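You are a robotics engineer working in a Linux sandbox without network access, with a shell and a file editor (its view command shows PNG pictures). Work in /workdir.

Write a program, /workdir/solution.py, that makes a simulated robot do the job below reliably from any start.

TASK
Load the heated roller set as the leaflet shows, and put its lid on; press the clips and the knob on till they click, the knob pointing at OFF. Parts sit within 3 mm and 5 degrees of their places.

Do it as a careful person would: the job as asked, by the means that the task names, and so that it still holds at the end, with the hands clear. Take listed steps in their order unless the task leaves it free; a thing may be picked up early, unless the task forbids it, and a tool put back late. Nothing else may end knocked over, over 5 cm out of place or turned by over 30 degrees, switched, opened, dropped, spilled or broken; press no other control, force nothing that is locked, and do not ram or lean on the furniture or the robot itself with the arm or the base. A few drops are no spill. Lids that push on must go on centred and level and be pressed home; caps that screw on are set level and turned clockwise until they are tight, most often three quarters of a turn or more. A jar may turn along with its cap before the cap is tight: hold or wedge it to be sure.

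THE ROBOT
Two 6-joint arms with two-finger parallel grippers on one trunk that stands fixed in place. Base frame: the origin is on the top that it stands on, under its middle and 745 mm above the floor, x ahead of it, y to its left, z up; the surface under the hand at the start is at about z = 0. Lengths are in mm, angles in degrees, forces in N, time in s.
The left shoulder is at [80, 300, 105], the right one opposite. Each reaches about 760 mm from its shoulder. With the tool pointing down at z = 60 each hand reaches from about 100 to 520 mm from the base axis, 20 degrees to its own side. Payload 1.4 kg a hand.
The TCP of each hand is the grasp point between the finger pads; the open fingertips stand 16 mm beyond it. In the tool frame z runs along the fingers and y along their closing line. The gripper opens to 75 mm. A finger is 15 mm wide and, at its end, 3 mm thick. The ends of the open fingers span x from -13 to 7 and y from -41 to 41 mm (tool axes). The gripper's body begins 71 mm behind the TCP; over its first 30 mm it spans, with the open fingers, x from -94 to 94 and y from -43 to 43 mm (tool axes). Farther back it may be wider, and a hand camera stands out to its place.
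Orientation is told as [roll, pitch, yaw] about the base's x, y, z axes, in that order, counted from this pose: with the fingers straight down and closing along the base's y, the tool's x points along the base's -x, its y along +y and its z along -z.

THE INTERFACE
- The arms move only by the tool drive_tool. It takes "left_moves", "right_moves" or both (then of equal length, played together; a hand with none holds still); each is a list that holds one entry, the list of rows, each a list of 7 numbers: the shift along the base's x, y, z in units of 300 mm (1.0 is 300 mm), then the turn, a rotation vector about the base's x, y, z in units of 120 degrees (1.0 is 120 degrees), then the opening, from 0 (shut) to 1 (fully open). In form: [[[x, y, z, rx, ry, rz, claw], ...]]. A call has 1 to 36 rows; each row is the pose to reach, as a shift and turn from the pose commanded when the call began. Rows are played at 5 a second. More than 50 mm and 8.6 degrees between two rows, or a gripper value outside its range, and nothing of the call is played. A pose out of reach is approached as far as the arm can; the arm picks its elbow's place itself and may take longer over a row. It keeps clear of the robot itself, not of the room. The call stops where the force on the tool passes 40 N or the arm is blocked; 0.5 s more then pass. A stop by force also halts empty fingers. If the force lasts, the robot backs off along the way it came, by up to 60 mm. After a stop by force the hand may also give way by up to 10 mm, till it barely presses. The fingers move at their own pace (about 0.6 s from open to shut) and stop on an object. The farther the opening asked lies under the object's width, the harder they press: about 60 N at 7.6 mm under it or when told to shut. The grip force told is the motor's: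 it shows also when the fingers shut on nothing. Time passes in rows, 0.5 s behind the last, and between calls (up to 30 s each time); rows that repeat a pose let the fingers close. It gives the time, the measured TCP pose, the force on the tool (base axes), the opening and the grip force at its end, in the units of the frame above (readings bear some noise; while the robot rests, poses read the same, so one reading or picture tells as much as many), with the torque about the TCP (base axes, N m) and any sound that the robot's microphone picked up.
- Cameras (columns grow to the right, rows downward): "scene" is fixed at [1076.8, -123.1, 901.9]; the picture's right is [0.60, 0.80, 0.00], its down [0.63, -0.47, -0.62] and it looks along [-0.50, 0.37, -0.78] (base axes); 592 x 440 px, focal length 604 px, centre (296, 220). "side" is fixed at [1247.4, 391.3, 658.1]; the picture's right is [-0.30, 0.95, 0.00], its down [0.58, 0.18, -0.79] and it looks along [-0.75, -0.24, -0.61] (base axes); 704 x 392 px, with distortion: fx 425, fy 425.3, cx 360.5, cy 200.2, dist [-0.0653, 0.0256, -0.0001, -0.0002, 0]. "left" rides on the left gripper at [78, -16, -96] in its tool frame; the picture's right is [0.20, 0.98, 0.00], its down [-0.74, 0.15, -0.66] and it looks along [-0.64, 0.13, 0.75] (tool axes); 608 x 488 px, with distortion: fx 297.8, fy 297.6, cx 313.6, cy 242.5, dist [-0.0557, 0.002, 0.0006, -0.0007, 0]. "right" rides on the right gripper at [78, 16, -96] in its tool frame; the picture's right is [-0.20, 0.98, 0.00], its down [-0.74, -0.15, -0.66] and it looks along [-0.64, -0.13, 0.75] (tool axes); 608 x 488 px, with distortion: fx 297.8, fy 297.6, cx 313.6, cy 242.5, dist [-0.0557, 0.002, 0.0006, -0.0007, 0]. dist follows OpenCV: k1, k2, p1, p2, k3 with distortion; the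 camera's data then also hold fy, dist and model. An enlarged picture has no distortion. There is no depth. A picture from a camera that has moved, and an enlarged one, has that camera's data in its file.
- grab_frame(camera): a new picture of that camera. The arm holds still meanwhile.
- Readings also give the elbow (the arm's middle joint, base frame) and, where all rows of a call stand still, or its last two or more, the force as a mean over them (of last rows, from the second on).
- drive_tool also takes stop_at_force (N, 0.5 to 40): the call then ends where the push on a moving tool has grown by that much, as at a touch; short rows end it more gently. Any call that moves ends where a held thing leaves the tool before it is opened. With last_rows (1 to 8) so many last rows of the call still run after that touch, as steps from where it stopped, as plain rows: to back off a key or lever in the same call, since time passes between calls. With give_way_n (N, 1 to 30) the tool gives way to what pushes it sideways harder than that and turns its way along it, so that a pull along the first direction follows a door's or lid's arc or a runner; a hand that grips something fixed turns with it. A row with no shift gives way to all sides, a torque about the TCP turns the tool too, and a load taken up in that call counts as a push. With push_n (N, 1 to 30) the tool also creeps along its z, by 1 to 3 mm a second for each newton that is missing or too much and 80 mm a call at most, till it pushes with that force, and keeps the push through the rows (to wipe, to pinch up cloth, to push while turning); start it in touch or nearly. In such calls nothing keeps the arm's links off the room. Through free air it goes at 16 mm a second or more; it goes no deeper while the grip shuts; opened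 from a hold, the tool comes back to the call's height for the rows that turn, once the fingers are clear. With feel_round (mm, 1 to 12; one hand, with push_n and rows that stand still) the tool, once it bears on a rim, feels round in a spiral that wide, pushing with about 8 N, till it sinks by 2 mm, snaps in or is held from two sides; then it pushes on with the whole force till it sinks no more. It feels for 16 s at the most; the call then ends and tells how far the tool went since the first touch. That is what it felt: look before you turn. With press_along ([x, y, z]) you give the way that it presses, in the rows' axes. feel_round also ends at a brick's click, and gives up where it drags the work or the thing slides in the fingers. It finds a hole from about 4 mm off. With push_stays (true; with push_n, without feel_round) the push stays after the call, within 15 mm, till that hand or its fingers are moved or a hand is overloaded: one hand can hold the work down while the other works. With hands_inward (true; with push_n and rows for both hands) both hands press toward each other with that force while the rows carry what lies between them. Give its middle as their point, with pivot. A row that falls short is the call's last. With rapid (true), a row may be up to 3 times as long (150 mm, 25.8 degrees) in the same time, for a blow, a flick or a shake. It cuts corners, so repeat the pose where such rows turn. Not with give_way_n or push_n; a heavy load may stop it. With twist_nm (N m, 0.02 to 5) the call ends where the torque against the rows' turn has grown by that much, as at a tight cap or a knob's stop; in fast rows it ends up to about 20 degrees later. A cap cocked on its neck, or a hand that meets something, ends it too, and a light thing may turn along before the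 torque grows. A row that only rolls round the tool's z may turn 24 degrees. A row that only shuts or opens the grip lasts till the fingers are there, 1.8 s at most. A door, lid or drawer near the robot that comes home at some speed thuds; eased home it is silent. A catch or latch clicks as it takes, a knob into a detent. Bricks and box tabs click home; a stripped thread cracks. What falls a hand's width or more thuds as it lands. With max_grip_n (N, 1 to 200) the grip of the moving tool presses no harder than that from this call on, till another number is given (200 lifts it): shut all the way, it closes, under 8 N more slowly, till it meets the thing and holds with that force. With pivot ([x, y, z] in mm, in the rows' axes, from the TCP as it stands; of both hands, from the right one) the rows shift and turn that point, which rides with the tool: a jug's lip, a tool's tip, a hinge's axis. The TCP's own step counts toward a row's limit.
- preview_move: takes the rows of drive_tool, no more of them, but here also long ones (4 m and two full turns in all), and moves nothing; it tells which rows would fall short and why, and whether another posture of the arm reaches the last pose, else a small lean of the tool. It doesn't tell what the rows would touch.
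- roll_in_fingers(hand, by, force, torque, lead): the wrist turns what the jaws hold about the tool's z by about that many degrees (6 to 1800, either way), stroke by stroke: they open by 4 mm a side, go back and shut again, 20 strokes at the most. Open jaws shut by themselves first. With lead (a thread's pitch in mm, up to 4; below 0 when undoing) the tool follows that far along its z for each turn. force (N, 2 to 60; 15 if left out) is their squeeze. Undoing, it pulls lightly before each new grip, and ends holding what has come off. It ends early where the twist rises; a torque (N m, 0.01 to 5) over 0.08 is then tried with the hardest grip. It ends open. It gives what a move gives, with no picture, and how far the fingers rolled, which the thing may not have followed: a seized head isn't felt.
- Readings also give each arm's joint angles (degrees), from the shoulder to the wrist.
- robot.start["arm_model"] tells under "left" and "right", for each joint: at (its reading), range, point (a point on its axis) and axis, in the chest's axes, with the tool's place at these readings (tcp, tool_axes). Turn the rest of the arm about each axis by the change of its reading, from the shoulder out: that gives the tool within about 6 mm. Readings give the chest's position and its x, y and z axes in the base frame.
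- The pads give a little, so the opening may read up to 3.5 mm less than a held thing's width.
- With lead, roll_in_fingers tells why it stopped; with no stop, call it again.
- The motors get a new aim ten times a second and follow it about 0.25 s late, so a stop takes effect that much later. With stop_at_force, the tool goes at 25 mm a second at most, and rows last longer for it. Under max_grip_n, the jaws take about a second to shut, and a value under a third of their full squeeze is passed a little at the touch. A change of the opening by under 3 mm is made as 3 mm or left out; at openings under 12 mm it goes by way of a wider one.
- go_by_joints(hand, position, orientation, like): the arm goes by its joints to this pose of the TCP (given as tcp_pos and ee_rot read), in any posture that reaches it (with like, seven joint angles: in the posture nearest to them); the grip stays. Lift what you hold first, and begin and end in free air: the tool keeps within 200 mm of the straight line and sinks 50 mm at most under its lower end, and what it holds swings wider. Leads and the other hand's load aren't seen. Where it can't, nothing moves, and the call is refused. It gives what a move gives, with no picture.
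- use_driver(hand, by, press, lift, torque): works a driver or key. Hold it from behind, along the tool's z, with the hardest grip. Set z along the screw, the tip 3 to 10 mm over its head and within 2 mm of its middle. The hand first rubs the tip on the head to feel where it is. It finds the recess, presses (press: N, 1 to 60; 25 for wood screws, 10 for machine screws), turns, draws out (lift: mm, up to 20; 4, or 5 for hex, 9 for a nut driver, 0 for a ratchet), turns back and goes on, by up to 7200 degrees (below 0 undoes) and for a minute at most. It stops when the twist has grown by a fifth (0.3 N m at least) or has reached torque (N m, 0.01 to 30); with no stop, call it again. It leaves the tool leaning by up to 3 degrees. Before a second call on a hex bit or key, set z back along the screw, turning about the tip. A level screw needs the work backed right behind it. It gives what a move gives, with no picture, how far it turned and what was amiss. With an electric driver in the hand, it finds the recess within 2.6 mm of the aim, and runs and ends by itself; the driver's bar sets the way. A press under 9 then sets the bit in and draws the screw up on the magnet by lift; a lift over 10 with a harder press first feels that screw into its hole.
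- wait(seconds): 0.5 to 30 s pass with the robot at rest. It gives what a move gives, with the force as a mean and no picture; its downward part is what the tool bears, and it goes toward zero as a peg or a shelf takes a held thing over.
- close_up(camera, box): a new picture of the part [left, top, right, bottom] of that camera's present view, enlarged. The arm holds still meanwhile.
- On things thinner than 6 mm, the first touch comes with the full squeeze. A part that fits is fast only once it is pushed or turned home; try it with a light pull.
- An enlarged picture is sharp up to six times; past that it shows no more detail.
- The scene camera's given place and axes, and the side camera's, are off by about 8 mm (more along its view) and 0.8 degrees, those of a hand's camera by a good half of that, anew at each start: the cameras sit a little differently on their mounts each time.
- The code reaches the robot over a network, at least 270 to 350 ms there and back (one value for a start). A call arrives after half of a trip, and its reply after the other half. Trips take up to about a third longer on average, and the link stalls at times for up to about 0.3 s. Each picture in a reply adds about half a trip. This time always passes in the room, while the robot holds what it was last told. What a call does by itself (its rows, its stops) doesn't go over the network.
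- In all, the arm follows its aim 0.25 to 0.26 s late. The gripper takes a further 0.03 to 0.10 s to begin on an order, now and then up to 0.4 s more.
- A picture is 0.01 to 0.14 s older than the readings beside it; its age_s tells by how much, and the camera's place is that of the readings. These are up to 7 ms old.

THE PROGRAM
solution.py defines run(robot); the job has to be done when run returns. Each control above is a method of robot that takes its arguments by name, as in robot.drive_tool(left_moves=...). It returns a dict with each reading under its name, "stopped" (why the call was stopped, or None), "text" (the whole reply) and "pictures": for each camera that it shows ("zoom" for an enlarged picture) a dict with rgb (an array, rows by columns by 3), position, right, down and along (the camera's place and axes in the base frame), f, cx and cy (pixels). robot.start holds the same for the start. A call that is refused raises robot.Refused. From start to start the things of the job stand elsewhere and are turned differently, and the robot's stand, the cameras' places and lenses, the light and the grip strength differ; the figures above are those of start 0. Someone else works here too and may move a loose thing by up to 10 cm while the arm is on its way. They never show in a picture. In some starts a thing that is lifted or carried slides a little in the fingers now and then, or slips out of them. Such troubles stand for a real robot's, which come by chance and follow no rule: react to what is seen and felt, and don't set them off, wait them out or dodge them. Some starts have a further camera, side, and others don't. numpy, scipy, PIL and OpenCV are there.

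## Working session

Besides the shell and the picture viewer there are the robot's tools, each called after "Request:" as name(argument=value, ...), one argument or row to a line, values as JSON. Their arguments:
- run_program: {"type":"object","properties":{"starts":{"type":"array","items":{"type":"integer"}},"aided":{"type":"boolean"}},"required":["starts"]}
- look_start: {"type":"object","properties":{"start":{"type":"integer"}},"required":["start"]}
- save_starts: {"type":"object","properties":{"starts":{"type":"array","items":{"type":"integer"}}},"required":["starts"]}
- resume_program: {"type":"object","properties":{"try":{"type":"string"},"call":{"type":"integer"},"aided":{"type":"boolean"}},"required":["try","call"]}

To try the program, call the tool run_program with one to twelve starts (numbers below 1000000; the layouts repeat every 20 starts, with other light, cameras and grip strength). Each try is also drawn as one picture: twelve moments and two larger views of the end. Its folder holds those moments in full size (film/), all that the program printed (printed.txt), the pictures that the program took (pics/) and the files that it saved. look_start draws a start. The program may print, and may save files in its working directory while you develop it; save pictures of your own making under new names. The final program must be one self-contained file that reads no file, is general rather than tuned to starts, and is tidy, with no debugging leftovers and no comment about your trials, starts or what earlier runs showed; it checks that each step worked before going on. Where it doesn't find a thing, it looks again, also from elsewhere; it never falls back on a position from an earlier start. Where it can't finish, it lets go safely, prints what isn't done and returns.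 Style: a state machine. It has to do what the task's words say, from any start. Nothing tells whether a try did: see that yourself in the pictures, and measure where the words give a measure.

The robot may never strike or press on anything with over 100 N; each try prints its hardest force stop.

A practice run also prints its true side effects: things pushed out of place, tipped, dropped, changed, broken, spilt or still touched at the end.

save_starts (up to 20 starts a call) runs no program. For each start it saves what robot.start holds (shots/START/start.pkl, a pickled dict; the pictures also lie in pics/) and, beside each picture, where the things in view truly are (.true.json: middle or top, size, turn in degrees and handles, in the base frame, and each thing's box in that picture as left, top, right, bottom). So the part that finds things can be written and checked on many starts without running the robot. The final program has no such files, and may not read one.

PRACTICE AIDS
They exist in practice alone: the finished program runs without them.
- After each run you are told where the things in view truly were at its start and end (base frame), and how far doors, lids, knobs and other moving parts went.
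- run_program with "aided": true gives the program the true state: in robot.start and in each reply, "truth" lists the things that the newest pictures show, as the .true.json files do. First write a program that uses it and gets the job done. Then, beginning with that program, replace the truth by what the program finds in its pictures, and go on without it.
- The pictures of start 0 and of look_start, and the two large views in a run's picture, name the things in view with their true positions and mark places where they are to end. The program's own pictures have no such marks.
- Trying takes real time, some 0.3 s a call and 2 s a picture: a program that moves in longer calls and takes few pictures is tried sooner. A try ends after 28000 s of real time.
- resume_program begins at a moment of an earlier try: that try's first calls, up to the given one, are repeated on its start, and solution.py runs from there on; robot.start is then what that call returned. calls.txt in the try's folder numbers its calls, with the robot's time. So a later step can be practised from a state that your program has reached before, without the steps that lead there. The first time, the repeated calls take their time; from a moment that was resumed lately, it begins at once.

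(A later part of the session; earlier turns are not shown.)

```bash
cd /workdir && ls -la . src exp && wc -l src/*.py
```

```text
.:
total 180328
drwxr-xr-x  9 agent agent     4096 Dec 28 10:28 .
drwxr-xr-x 22 root  root      4096 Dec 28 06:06 ..
-rw-r--r--  1 agent agent 85464434 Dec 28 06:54 V.pkl
-rw-r--r--  1 agent agent 98308318 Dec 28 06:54 V2.pkl
-rw-r--r--  1 agent agent     1002 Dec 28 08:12 an1.py
-rw-r--r--  1 agent agent     1823 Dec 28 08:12 an2.py
-rw-r--r--  1 agent agent     4011 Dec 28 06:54 ba.py
-rw-r--r--  1 agent agent     1528 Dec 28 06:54 ba2.py
-rw-r--r--  1 agent agent     1726 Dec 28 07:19 dry.py
-rw-r--r--  1 agent agent      809 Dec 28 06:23 e1.py
-rw-r--r--  1 agent agent     1025 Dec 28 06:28 e2.py
-rw-r--r--  1 agent agent     2479 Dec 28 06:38 e3.py
-rw-r--r--  1 agent agent     1211 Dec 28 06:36 e4.py
-rw-r--r--  1 agent agent     1272 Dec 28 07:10 e5.py
-rw-r--r--  1 agent agent     1296 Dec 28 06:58 e6.py
-rw-r--r--  1 agent agent      920 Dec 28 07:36 e7.py
drwxr-xr-x  2 agent agent     4096 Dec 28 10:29 exp
-rw-r--r--  1 agent agent     2511 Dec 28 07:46 fit2.py
-rw-r--r--  1 agent agent     2377 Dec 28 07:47 fit3.py
-rw-r--r--  1 agent agent     1961 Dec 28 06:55 fitarm.py
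-rw-r--r--  1 agent agent      796 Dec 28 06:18 geo.py
-rw-r--r--  1 agent agent     1701 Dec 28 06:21 kin.py
-rwxr-xr-x  1 agent agent      120 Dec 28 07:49 mk.sh
-rw-r--r--  1 agent agent      766 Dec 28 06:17 mont.py
-rw-r--r--  1 agent agent     1794 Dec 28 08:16 ms.py
drwxr-xr-x  2 agent agent     4096 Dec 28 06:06 pics
-rw-r--r--  1 agent agent      948 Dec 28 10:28 replay.py
-rw-r--r--  1 agent agent     1126 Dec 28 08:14 rp.py
drwxr-xr-x 34 agent agent     4096 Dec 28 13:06 runs
-rw-r--r--  1 agent agent     1950 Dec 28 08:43 rv.py
drwxr-xr-x 22 agent agent     4096 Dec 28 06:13 shots
-rw-r--r--  1 agent agent     7421 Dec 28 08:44 sim.py
-rw-r--r--  1 agent agent    72368 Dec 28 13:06 solution.py
drwxr-xr-x  2 agent agent     4096 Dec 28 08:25 src
drwxr-xr-x  3 agent agent     4096 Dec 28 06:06 start0
-rw-r--r--  1 agent agent     1680 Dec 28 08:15 t1.py
-rw-r--r--  1 agent agent   637204 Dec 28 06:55 trk.pkl
-rw-r--r--  1 agent agent      558 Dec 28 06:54 trk.py
drwxr-xr-x  2 agent agent     4096 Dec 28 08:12 v
-rw-r--r--  1 agent agent     3546 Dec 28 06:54 vis0.py
-rw-r--r--  1 agent agent     2301 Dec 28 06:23 xlib.py

exp:
total 20
drwxr-xr-x 2 agent agent 4096 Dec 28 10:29 .
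drwxr-xr-x 9 agent agent 4096 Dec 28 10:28 ..
-rw-r--r-- 1 agent agent 2472 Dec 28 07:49 e8.py
-rw-r--r-- 1 agent agent  996 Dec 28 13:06 e9.py
-rw-r--r-- 1 agent agent 3739 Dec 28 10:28 log.py

src:
total 88
drwxr-xr-x 2 agent agent  4096 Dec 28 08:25 .
drwxr-xr-x 9 agent agent  4096 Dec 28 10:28 ..
-rw-r--r-- 1 agent agent  5566 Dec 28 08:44 p1_kin.py
-rw-r--r-- 1 agent agent  6179 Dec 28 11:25 p2_arm.py
-rw-r--r-- 1 agent agent  9900 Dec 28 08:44 p3_vision.py
-rw-r--r-- 1 agent agent 10087 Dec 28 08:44 p4_things.py
-rw-r--r-- 1 agent agent  9923 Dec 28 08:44 p5_calibration.py
-rw-r--r-- 1 agent agent 12137 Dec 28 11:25 p6_pilot.py
-rw-r--r-- 1 agent agent 13841 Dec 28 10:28 p7_task.py
  130 src/p1_kin.py
  128 src/p2_arm.py
  203 src/p3_vision.py
  243 src/p4_things.py
  195 src/p5_calibration.py
  227 src/p6_pilot.py
  305 src/p7_task.py
 1431 total
```

```bash
cd /workdir && cat src/p1_kin.py src/p2_arm.py
```

```text
"""Loads the heated roller set with the left arm: rollers, clips, knob, lid.

Lengths are in mm, angles in degrees and forces in N.
"""
from functools import cached_property, partial
from itertools import product

import cv2
import numpy as np
from scipy.spatial.transform import Rotation

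X, Y, Z = np.eye(3)


def turn(axis, degrees):
    """Rotation matrices about the x, y or z axis (0, 1, 2)."""
    angle = np.radians(degrees)
    i, j = (axis + 1) % 3, (axis + 2) % 3
    m = np.zeros(np.shape(angle) + (3, 3))
    m[..., axis, axis] = 1
    m[..., i, i] = m[..., j, j] = np.cos(angle)
    m[..., j, i] = np.sin(angle)
    m[..., i, j] = -np.sin(angle)
    return m


def spin(vector):
    """Rotation matrix of a rotation vector."""
    return cv2.Rodrigues(np.radians(np.asarray(vector, float)))[0]


def spin_of(matrix):
    return Rotation.from_matrix(matrix).as_rotvec(degrees=True)


def hand_axes(heading, lean, roll=0.0):
    """Tool axes with the fingers leaning toward a heading and the camera under them."""
    return turn(2, heading) @ turn(1, 180 - np.asarray(lean, float)) @ turn(2, roll)


def bearing(vector):
    return np.degrees(np.arctan2(vector[1], vector[0]))


def wrap(degrees, period=360):
    return (degrees + period / 2) % period - period / 2


def norm(vectors):
    return np.linalg.norm(vectors, axis=-1)


class Kinematics:
    """Closed-form kinematics of the left arm, measured off the robot's own model."""

    USED = [0, 1, 3, 4, 5, 6]
    MASSES = np.array([1.2, 1.0, 0.45, 1.1])

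    def __init__(self, start):
        model = start["arm_model"]["left"]
        at = np.array(model["at"])[self.USED]
        chest = np.array(start["chest position"])
        points = np.array(model["point"])[self.USED] + chest
        self.limits = np.array(model["range"])[self.USED]
        self.base = points[0] * [1, 1, 0]
        flat = (points - self.base) @ turn(2, -at[0])
        self.shoulder = flat[1] * [1, 0, 1]
        upper, fore, wrist = np.diff(flat[1:5], axis=0)
        self.bend = bearing(fore[[2, 0]]) - at[1] - at[2]
        along = turn(1, at[1:4].sum())[:, 2]
        self.links = np.array([norm(upper), norm(fore), wrist @ along])
        pivot = self.base + turn(2, -at[0]) @ (flat[3] + self.links[2] * along)
        self.tool = np.array(model["tool_axes"]) @ (np.array(model["tcp"]) + chest - pivot)
        self.limits[2, 0] = 3 - self.bend

    def chain(self, q):
        """The six joints' points and axes, and the tool's place and axes."""
        yaw = turn(2, -q[..., 0])
        pitch = np.cumsum(q[..., 1:4], -1) + [0, self.bend, 0]
        steps = self.links[:, None] * turn(1, pitch)[..., 2]
        flat = np.concatenate([0 * steps[..., :1, :], np.cumsum(steps, -2)], -2) + self.shoulder
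        joints = self.base + flat @ np.swapaxes(yaw, -1, -2)
        wrist = yaw @ turn(1, pitch[..., 2])
        axes = wrist @ turn(0, 90 - q[..., 4]) @ turn(2, -q[..., 5])
        side = yaw[..., 1]
        lines = np.stack([-yaw[..., 2], side, side, side, -wrist[..., 0], -axes[..., 2]], -2)
        points = joints[..., [0, 0, 1, 2, 3, 3], :]
        points[..., 0, :] = self.base
        return points, lines, joints[..., 3, :] + axes @ self.tool, axes

    def pose(self, q):
        return self.chain(q)[2:]

    def jacobian(self, q, point=None):
        """Shift of a point on the tool, and the tool's turn, for a degree of each joint."""
        points, lines, place, _ = self.chain(q)
        point = place if point is None else point
        return np.vstack([np.radians(np.cross(lines, point - points)).T, lines.T])

    def weight(self, q):
        """The torque of the arm's own weight about each joint, in N m."""
        points, lines, _, axes = self.chain(q)
        middles = np.stack([points[..., 1:3, :].mean(-2), points[..., 2:4, :].mean(-2),
                            points[..., 4, :], points[..., 4, :] + 40 * axes[..., 2]], -2)
        arms = middles[..., None, :, :] - points[..., :, None, :]
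        levers = (np.cross(arms, -Z) * lines[..., :, None, :]).sum(-1)
        carried = np.arange(4) >= np.array([0, 0, 1, 2, 3, 3])[:, None]
        return 0.00981 * (levers * carried) @ self.MASSES

    def solve(self, place, axes, margin=0):
        """Joint angles for tool poses, and by how much (mm or degrees) each is out of reach."""
        pivot = place - axes @ self.tool - self.base
        yaw = -np.degrees(np.arctan2(pivot[..., 1], pivot[..., 0]))
        m = turn(2, yaw) @ axes
        pitch = np.degrees(np.arctan2(m[..., 0, 2], m[..., 2, 2]))
        pitch = wrap(pitch - 150) + 150
        upper, fore, wrist = self.links
        out = norm(pivot[..., :2]) - self.shoulder[0] - wrist * np.sin(np.radians(pitch))
        up = pivot[..., 2] - self.shoulder[2] - wrist * np.cos(np.radians(pitch))
        span = np.hypot(out, up)
        elbow = np.arccos(np.clip((span ** 2 - upper ** 2 - fore ** 2) / (2 * upper * fore), -1, 1))
        elbow = np.maximum(elbow, np.radians(self.limits[2, 0] + self.bend + margin))
        reached = np.array([fore * np.sin(elbow), upper + fore * np.cos(elbow)])
        shoulder = np.degrees(np.arctan2(out, up) - np.arctan2(*reached))
        elbow = np.degrees(elbow) - self.bend
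        q = np.stack([yaw, shoulder, elbow, pitch - shoulder - elbow,
                      90 + np.degrees(np.arcsin(np.clip(m[..., 1, 2], -1, 1))),
                      -np.degrees(np.arctan2(m[..., 1, 0], m[..., 1, 1]))], -1)
        kept = np.clip(q, *self.limits.T)
        return kept, abs(span - np.hypot(*reached)) + abs(q - kept).max(-1)


class Interrupted(Exception):
    """A step did not go as planned; the state machine decides what comes next."""


class Arm:
    """Drives the soft joints, adding to each aim what friction will take off it.

    All joint angles here are readings, not true angles.
    """

    STIFFNESS = np.radians([80, 80, 80, 10, 10, 10])
    FRICTION = np.array([[0.6, 0.25, 0.05, 1.0, 1.1, 0.8], [0.6, 0.75, 0.5, 1.0, 1.1, 0.8]])
    FRICTION_PER_LOAD = np.array([0, 0.13, 0.15, 0.2, 0.2, 0.2])
    SCATTER = np.array([0.07, 0.2, 0.35, 0.25, 0.12, 0.13])
    LAG_ROWS = np.array([0.3, 0.3, 0.3, 0.7, 0.7, 0.7])
    MAX_OPENING = 75.0

    def __init__(self, robot):
        self.robot = robot
        self.kin = Kinematics(robot.start)
        self.friction = self.FRICTION.copy()
        self.opening, self.payload = self.MAX_OPENING, 0.0
        self.clicked = False
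        self.read(robot.start)
        self.aim = self.q
        self.aim_known = False

    def read(self, reply):
        self.width = reply["left_gripper_width"]
        self.force = np.array(reply["left_contact_force"])
        self.reply = reply
        self.clicked |= any(word in str(reply.get("heard")) for word in ("snap", "click"))
        rough = np.array(reply["left_joint angles"])[self.kin.USED]
        self.q = self.sharpen(rough, reply["left_tcp_pos"], self.kin.pose(rough)[1], 1.0)

    def sharpen(self, q, place, axes, trust):
        """Joint angles near q that fit a reported tool pose."""
        for _ in range(2):
            now, now_axes = self.kin.pose(q)
            scale = np.repeat([0.3, 1 / trust], 3)
            jacobian = self.kin.jacobian(q) * scale[:, None]
            miss = np.r_[place - now, spin_of(axes @ now_axes.T)] * scale
            q = q + np.linalg.solve(jacobian.T @ jacobian + 0.3 * np.eye(6), jacobian.T @ miss)
        return q

    def strides(self, path, shift):
        """The length of each step of a joint path in rows that shift the tool so far at most."""
        places, axes = self.kin.pose(path)
        swings = norm(spin_of(axes[1:] @ np.swapaxes(axes[:-1], 1, 2)))
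        return np.maximum(norm(np.diff(places, axis=0)) / shift, swings / 7.2)

    def send(self, aims, **options):
        """Plays joint aims as rows; returns why the arm was stopped, if it was."""
        rows = [self.aim]
        for aim in np.clip(aims, *self.kin.limits.T):
            parts = int(3.5 * self.strides(np.linspace(rows[-1], aim, 5), 42).max()) + 1
            rows += list(np.linspace(rows[-1], aim, parts + 1)[1:])
        for first in range(1, len(rows), 36):
            chunk = np.array(rows[first:first + 36])
            origin, origin_axes = self.kin.pose(self.aim)
            places, axes = self.kin.pose(chunk)
            table = np.c_[(places - origin) / 300, spin_of(axes @ origin_axes.T) / 120,
                          np.full(len(chunk), self.opening / self.MAX_OPENING)]
            self.read(self.robot.drive_tool(left_moves=[table.tolist()], **options))
            self.aim = chunk[-1]
            if self.reply["stopped"]:
                self.aim, self.aim_known = self.q, False
                return self.reply["stopped"]
        return None

    def anchor(self, q):
        """Goes to q by an absolute order, after which the aim is known again."""
        place, axes = self.kin.pose(q)
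        angles = Rotation.from_matrix(axes @ turn(1, 180)).as_euler("xyz", degrees=True)
        self.read(self.robot.go_by_joints(hand="left", position=place.tolist(),
                                          orientation=angles.tolist()))
        self.aim, self.aim_known = q, True

    def load(self):
        """The torque that the arm's weight and the motors leave on each joint's friction."""
        return self.kin.weight(self.q) - self.STIFFNESS * (self.aim - self.q)

    def offsets(self, q, ways, push):
        """What to add to the aim for joints to slide their ways (0: to rest) and to push."""
        grown = self.FRICTION_PER_LOAD * abs(self.kin.weight(q))
        rising, falling = self.friction[0] + grown, self.friction[1] + grown
        points, lines, place, _ = self.kin.chain(q)
        torque = np.cross(lines, place[..., None, :] - points) @ (push + self.payload * Z) / 1000
        return (rising - falling) / 2 + ways * (rising + falling) / 2 + torque / self.STIFFNESS

    def follow(self, path, push=0 * Z, learn=False):
        """Follows joint angles, one row each, and comes to rest with the joints unstrained.

        In free air it may learn from how far each joint fell short.
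        """
        path = np.vstack([self.q, path])
        steps = np.diff(path, axis=0)
        way, run, ways = np.zeros(6), np.zeros(6), []
        for step in steps:
            run = np.where(step * run > 0, run + step, step)
            way = np.where(abs(run) > 0.05, np.sign(run), way)
            ways.append(way)
        leads = self.LAG_ROWS * (steps[1:] + steps[:-1]) / 2
        rows = np.vstack([path[0], path[1:-1] + leads, [path[-1]] * 4])
        ways = np.array([ways[0], *ways, way, way, 0 * way])
        stopped = self.send(rows + self.offsets(rows, ways, push))
        if learn and not stopped:
            joints = np.flatnonzero(abs(run) > (0.05 if len(steps) == 1 else 1))
            short = np.clip((path[-1] - self.q) * way, -0.6, 0.6)
            stuck = (self.q - path[0]) * way < 0.04
            gain = np.where(stuck, 1, 0.35 if len(steps) == 1 else 0.15)
            self.friction[(way[joints] < 0).astype(int), joints] += (gain * short)[joints]
        return stopped

    def paced(self, path, speed, ease=False):
        """Resamples a dense joint path into rows, at a tool speed in mm a row."""
        total = np.r_[0, np.cumsum(self.strides(path, speed) + 1e-6)]
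        shares = np.ones(int(np.ceil(total[-1] + ease)))
        if ease:
            shares[-2:] = [0.65, 0.3][-len(shares):]
        marks = np.cumsum(shares) / shares.sum() * total[-1]
        return np.stack([np.interp(marks, total, joint) for joint in path.T], -1)

    def grip(self, opening, force=200):
        self.opening = float(np.clip(opening, 0, self.MAX_OPENING))
        self.send([self.aim], max_grip_n=force)
```

```bash
cd /workdir && cat src/p3_vision.py
```

```text
PURPLE, PINK, TEAL, BRIGHT, DARK, ANY = range(6)
HUES = (268, 338, 176)


class View:
    """An undistorted picture of the hand camera, with the arm's state when it was taken."""

    def __init__(self, picture, q, load, width):
        self.rgb = picture["rgb"].astype(np.float32)
        self.focal = picture["f"]
        self.centre = np.array([picture["cx"], picture["cy"]]) - 0.5
        self.size = np.array(self.rgb.shape[1::-1])
        self.q, self.load, self.width = q, load, width
        self.place = self.axes = self.tool = self.free = None

    def pixels(self, points):
        local = (points - self.place) @ self.axes
        return local[..., :2] / np.maximum(local[..., 2:], 1) * self.focal + self.centre

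    def rays(self, pixels):
        flat = (pixels - self.centre) / self.focal
        return np.concatenate([flat, np.ones_like(flat[..., :1])], -1) @ self.axes.T

    @staticmethod
    def sample(image, pixels):
        grid = pixels.astype(np.float32).reshape(len(pixels), -1, 2)
        values = cv2.remap(image, grid[..., 0], grid[..., 1], cv2.INTER_LINEAR)
        return values.reshape(pixels.shape[:-1] + image.shape[2:])

    def shows(self, points):
        """Which points lie in the picture and clear of the gripper."""
        return self.sample(self.free, self.pixels(points)[:, None])[:, 0] > 0.99

    def mask(self, outlines):
        """Marks the picture as free but for its margin and some convex bodies."""
        self.free = np.zeros(self.rgb.shape[:2], np.float32)
        self.free[5:-5, 5:-5] = 1
        for corners in outlines:
            hull = cv2.convexHull(np.int32(self.pixels(corners)))
            cv2.fillConvexPoly(self.free, hull, 0)
            cv2.polylines(self.free, [hull], True, 0, 7)

    @cached_property
    def colours(self):
        """How much each pixel looks purple, pink and teal, from 0 to 1."""
        rgb = cv2.GaussianBlur(self.rgb, (0, 0), 1.2)
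        coarse = rgb[::6, ::6].reshape(-1, 3)
        grey = (coarse.min(1) > 0.72 * coarse.max(1)) & (abs(coarse.mean(1) - 150) < 95)
        cast = np.median(coarse[grey] / coarse[grey].mean(1)[:, None], 0) if grey.any() else 1
        hue, chroma, value = cv2.split(cv2.cvtColor(np.float32(rgb / cast), cv2.COLOR_RGB2HSV))
        vivid = np.clip((chroma * value / (value + 12) - 0.14) / 0.14, 0, 1)
        return np.dstack([vivid * np.clip((32 - abs(wrap(hue - middle))) / 12, 0, 1)
                          for middle in HUES])

    @cached_property
    def traits(self):
        """One picture for each kind of edge, higher on the edge's inner side."""
        light = 2 * np.log(cv2.GaussianBlur(self.rgb.max(2), (0, 0), 0.8) + 10)
        return [*cv2.split(self.colours), light, -light - 3 * self.colours.max(2)]

    def normals(self, edges):
        """The edges' outward normals in the picture."""
        at = self.pixels(edges[:, :3])
        along, outward = (self.pixels(edges[:, :3] + 0.1 * edges[:, k:k + 3]) - at for k in (3, 6))
        normal = along[:, ::-1] * [-1, 1] / (norm(along)[:, None] + 1e-12)
        return normal * np.where((normal * outward).sum(1) < 0, -1, 1)[:, None]

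    def votes(self, edges, shifts, gap):
        """How well the edges show when moved by each shift, judged a gap to either side."""
        edges = edges[edges[:, 9] != ANY]
        at = self.pixels(edges[:, :3] + shifts[:, None])
        depth = max((edges[:, :3].mean(0) - self.place) @ self.axes[:, 2], 40)
        across = self.normals(edges) * max(1.5, gap * self.focal / depth)
        drop = np.zeros(at.shape[:2])
        for kind in np.unique(edges[:, 9]).astype(int):
            these = edges[:, 9] == kind
            drop[:, these] = (self.sample(self.traits[kind], at[:, these] - across[these])
                              - self.sample(self.traits[kind], at[:, these] + across[these]))
        return (np.clip(drop, -0.5, 1) * self.sample(self.free, at)).mean(1)

    def measure(self, edges, reach):
        """Looks for each edge across its predicted place.

        Gives the edges' normals in the picture, where each was found, and whether it was.
        """
        at, normal = self.pixels(edges[:, :3]), self.normals(edges)
        along = normal[:, ::-1] * [-1, 1]
        reach = np.broadcast_to(reach, len(edges))
        far = int(np.ceil(reach.max()))
        steps = np.arange(-far - 3, far + 4)
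        line = at[:, None] + steps[:, None] * normal[:, None]
        profile = sum(self.sample(self.rgb, line + k * along[:, None]) for k in (-1, 0, 1)) / 3
        red, green, blue = np.moveaxis(profile, -1, 0)
        total = red + green + blue + 30
        light = 0.7 * np.log(total)
        traits = np.stack([3 * (blue - green) / total, 2 * (red - green) / total,
                           2.4 * (green - red) / total, light, -light], -1)
        drops = traits[:, 2:-4] - traits[:, 4:-2]
        drops = np.dstack([drops, norm(drops[..., :4])])
        each = np.arange(len(edges))
        drops = drops[each, :, edges[:, 9].astype(int)]
        share = abs(steps[3:-3]) / (reach[:, None] + 0.5)
        best = (drops * (1 - 0.5 * share ** 2) * (share < 1)).argmax(1)
        window = profile[each[:, None], best[:, None] + np.arange(7)]
        inner, outer = window[:, :2].mean(1), window[:, 5:].mean(1)
        contrast = (inner - outer)[:, None]
        mix = ((window - outer[:, None]) * contrast).sum(-1) / ((contrast ** 2).sum(-1) + 1e-6)
        offset = best - far + np.clip(np.clip(mix[:, 1:6], -0.2, 1.2).sum(1) - 2.5, -1.5, 1.5)
        return normal, at + offset[:, None] * normal, drops[each, best] > 0.06

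    def misses(self, points, normals, found):
        """How far points lie from their found edges in pixels, and that distance's gradient."""
        local = (points - self.place) @ self.axes
        slope = np.c_[normals, -(normals * local[:, :2]).sum(1) / local[:, 2]]
        gradient = (slope * self.focal / local[:, 2:]) @ self.axes.T
        return ((self.pixels(points) - found) * normals).sum(1), gradient


def edge_rows(points, along, outward, kind):
    """Edge samples, one a row: point, direction, outward normal, kind of contrast."""
    return np.c_[points, points * 0 + along, points * 0 + outward, np.full(len(points), kind)]


def circle(middle, radius, count, kind):
    outward = turn(2, np.arange(count) * 360 / count)[..., 0]
    return edge_rows(middle + radius * outward, np.cross(Z, outward), outward, kind)


def segment(start, end, outward, count, kind):
    start, end = np.array(start, float), np.array(end, float)
    points = np.linspace(start, end, 2 * count + 1)[1::2]
    return edge_rows(points, (end - start) / norm(end - start), outward, kind)


def rim(middle, radius, count, kind, eye, facing):
    """The part of a cylinder's top (facing 1) or bottom (-1) rim that outlines it."""
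    edges = circle(middle, radius, count, kind)
    side_seen = ((eye - edges[:, :3]) * edges[:, 6:9]).sum(1) > 0
    edges[:, 8] = facing
    return edges[side_seen != ((eye[2] - middle[2]) * facing > 0)]


def prism(profile, half, spacing, kind, eye):
    """The outline of an anticlockwise profile in x and z, drawn out along y."""
    corners = np.insert(np.array(profile, float), 1, 0, axis=1)
    sides = np.roll(corners, -1, axis=0) - corners
    normals = np.cross(Y, sides) / norm(sides)[:, None]
    seen = ((eye - corners) * normals).sum(1) > 0
    edges = []
    for i, (corner, side, normal) in enumerate(zip(corners, sides, normals)):
        if seen[i] != seen[i - 1]:
            edges.append(segment(corner - half * Y, corner + half * Y, normal + normals[i - 1],
                                 int(2 * half / spacing), kind))
        for end in (-1, 1):
            if side[2] and seen[i] != (eye[1] * end > half):
                start = corner + end * half * Y
                edges.append(segment(start, start + side, normal + end * Y,
                                     int(norm(side) / spacing), kind))
    return np.vstack(edges)


def flanks(foot, radius, height, count, kind, eye):
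    """The two outlines of an upright cylinder, as seen from the eye."""
    sight = (eye - foot)[:2]
    half = np.degrees(np.arccos(min(1, radius / (norm(sight) + 1e-9))))
    sides = turn(2, bearing(sight) + np.array([half, -half]))[..., 0]
    return np.vstack([segment(foot + radius * side, foot + radius * side + height * Z,
                              side, count, kind) for side in sides])


def box(x, y, z):
    """A solid from its spans: middle, half sizes, and whether it is round."""
    spans = np.array([x, y, z], float)
    return np.r_[spans.mean(1), np.ptp(spans, axis=1) / 2, 0]


def cylinder(x, y, radius, z):
    return np.array([x, y, np.mean(z), radius, radius, np.ptp(z) / 2, 1])


def distances(points, solids):
    """Signed distance from points to the nearest of some solids."""
    offset = abs(points[..., None, :] - solids[:, :3])
    is_round = solids[:, 6] > 0
    offset[..., is_round, 0] = norm(offset[..., is_round, :2])
    offset[..., is_round, 1] = -1e3
    offset -= solids[:, 3:6]
    return (norm(np.maximum(offset, 0)) + np.minimum(offset.max(-1), 0)).min(-1)


def shaded(points, eye, solids, grow):
    """Which points have one of the solids, grown by some mm, between them and the eye."""
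    half = np.maximum(solids[:, 3:6] + grow, 0.05)
    start, way = points[:, None] - solids[:, :3], (eye - points)[:, None] + 1e-9
    faces = np.stack([(-half - start) / way, (half - start) / way])
    a, b = (way[..., :2] ** 2).sum(-1), (start * way)[..., :2].sum(-1)
    root = np.sqrt(np.maximum(b * b - a * ((start[..., :2] ** 2).sum(-1) - half[:, 0] ** 2), 0))
    is_round = solids[:, 6] > 0
    enter = np.maximum(faces.min(0).max(-1), np.where(is_round, (-b - root) / a, 0))
    leave = np.minimum(faces.max(0).min(-1), np.where(is_round, (root - b) / a, 1))
    return (np.minimum(leave, 1) > np.maximum(enter, 0)).any(1)
```

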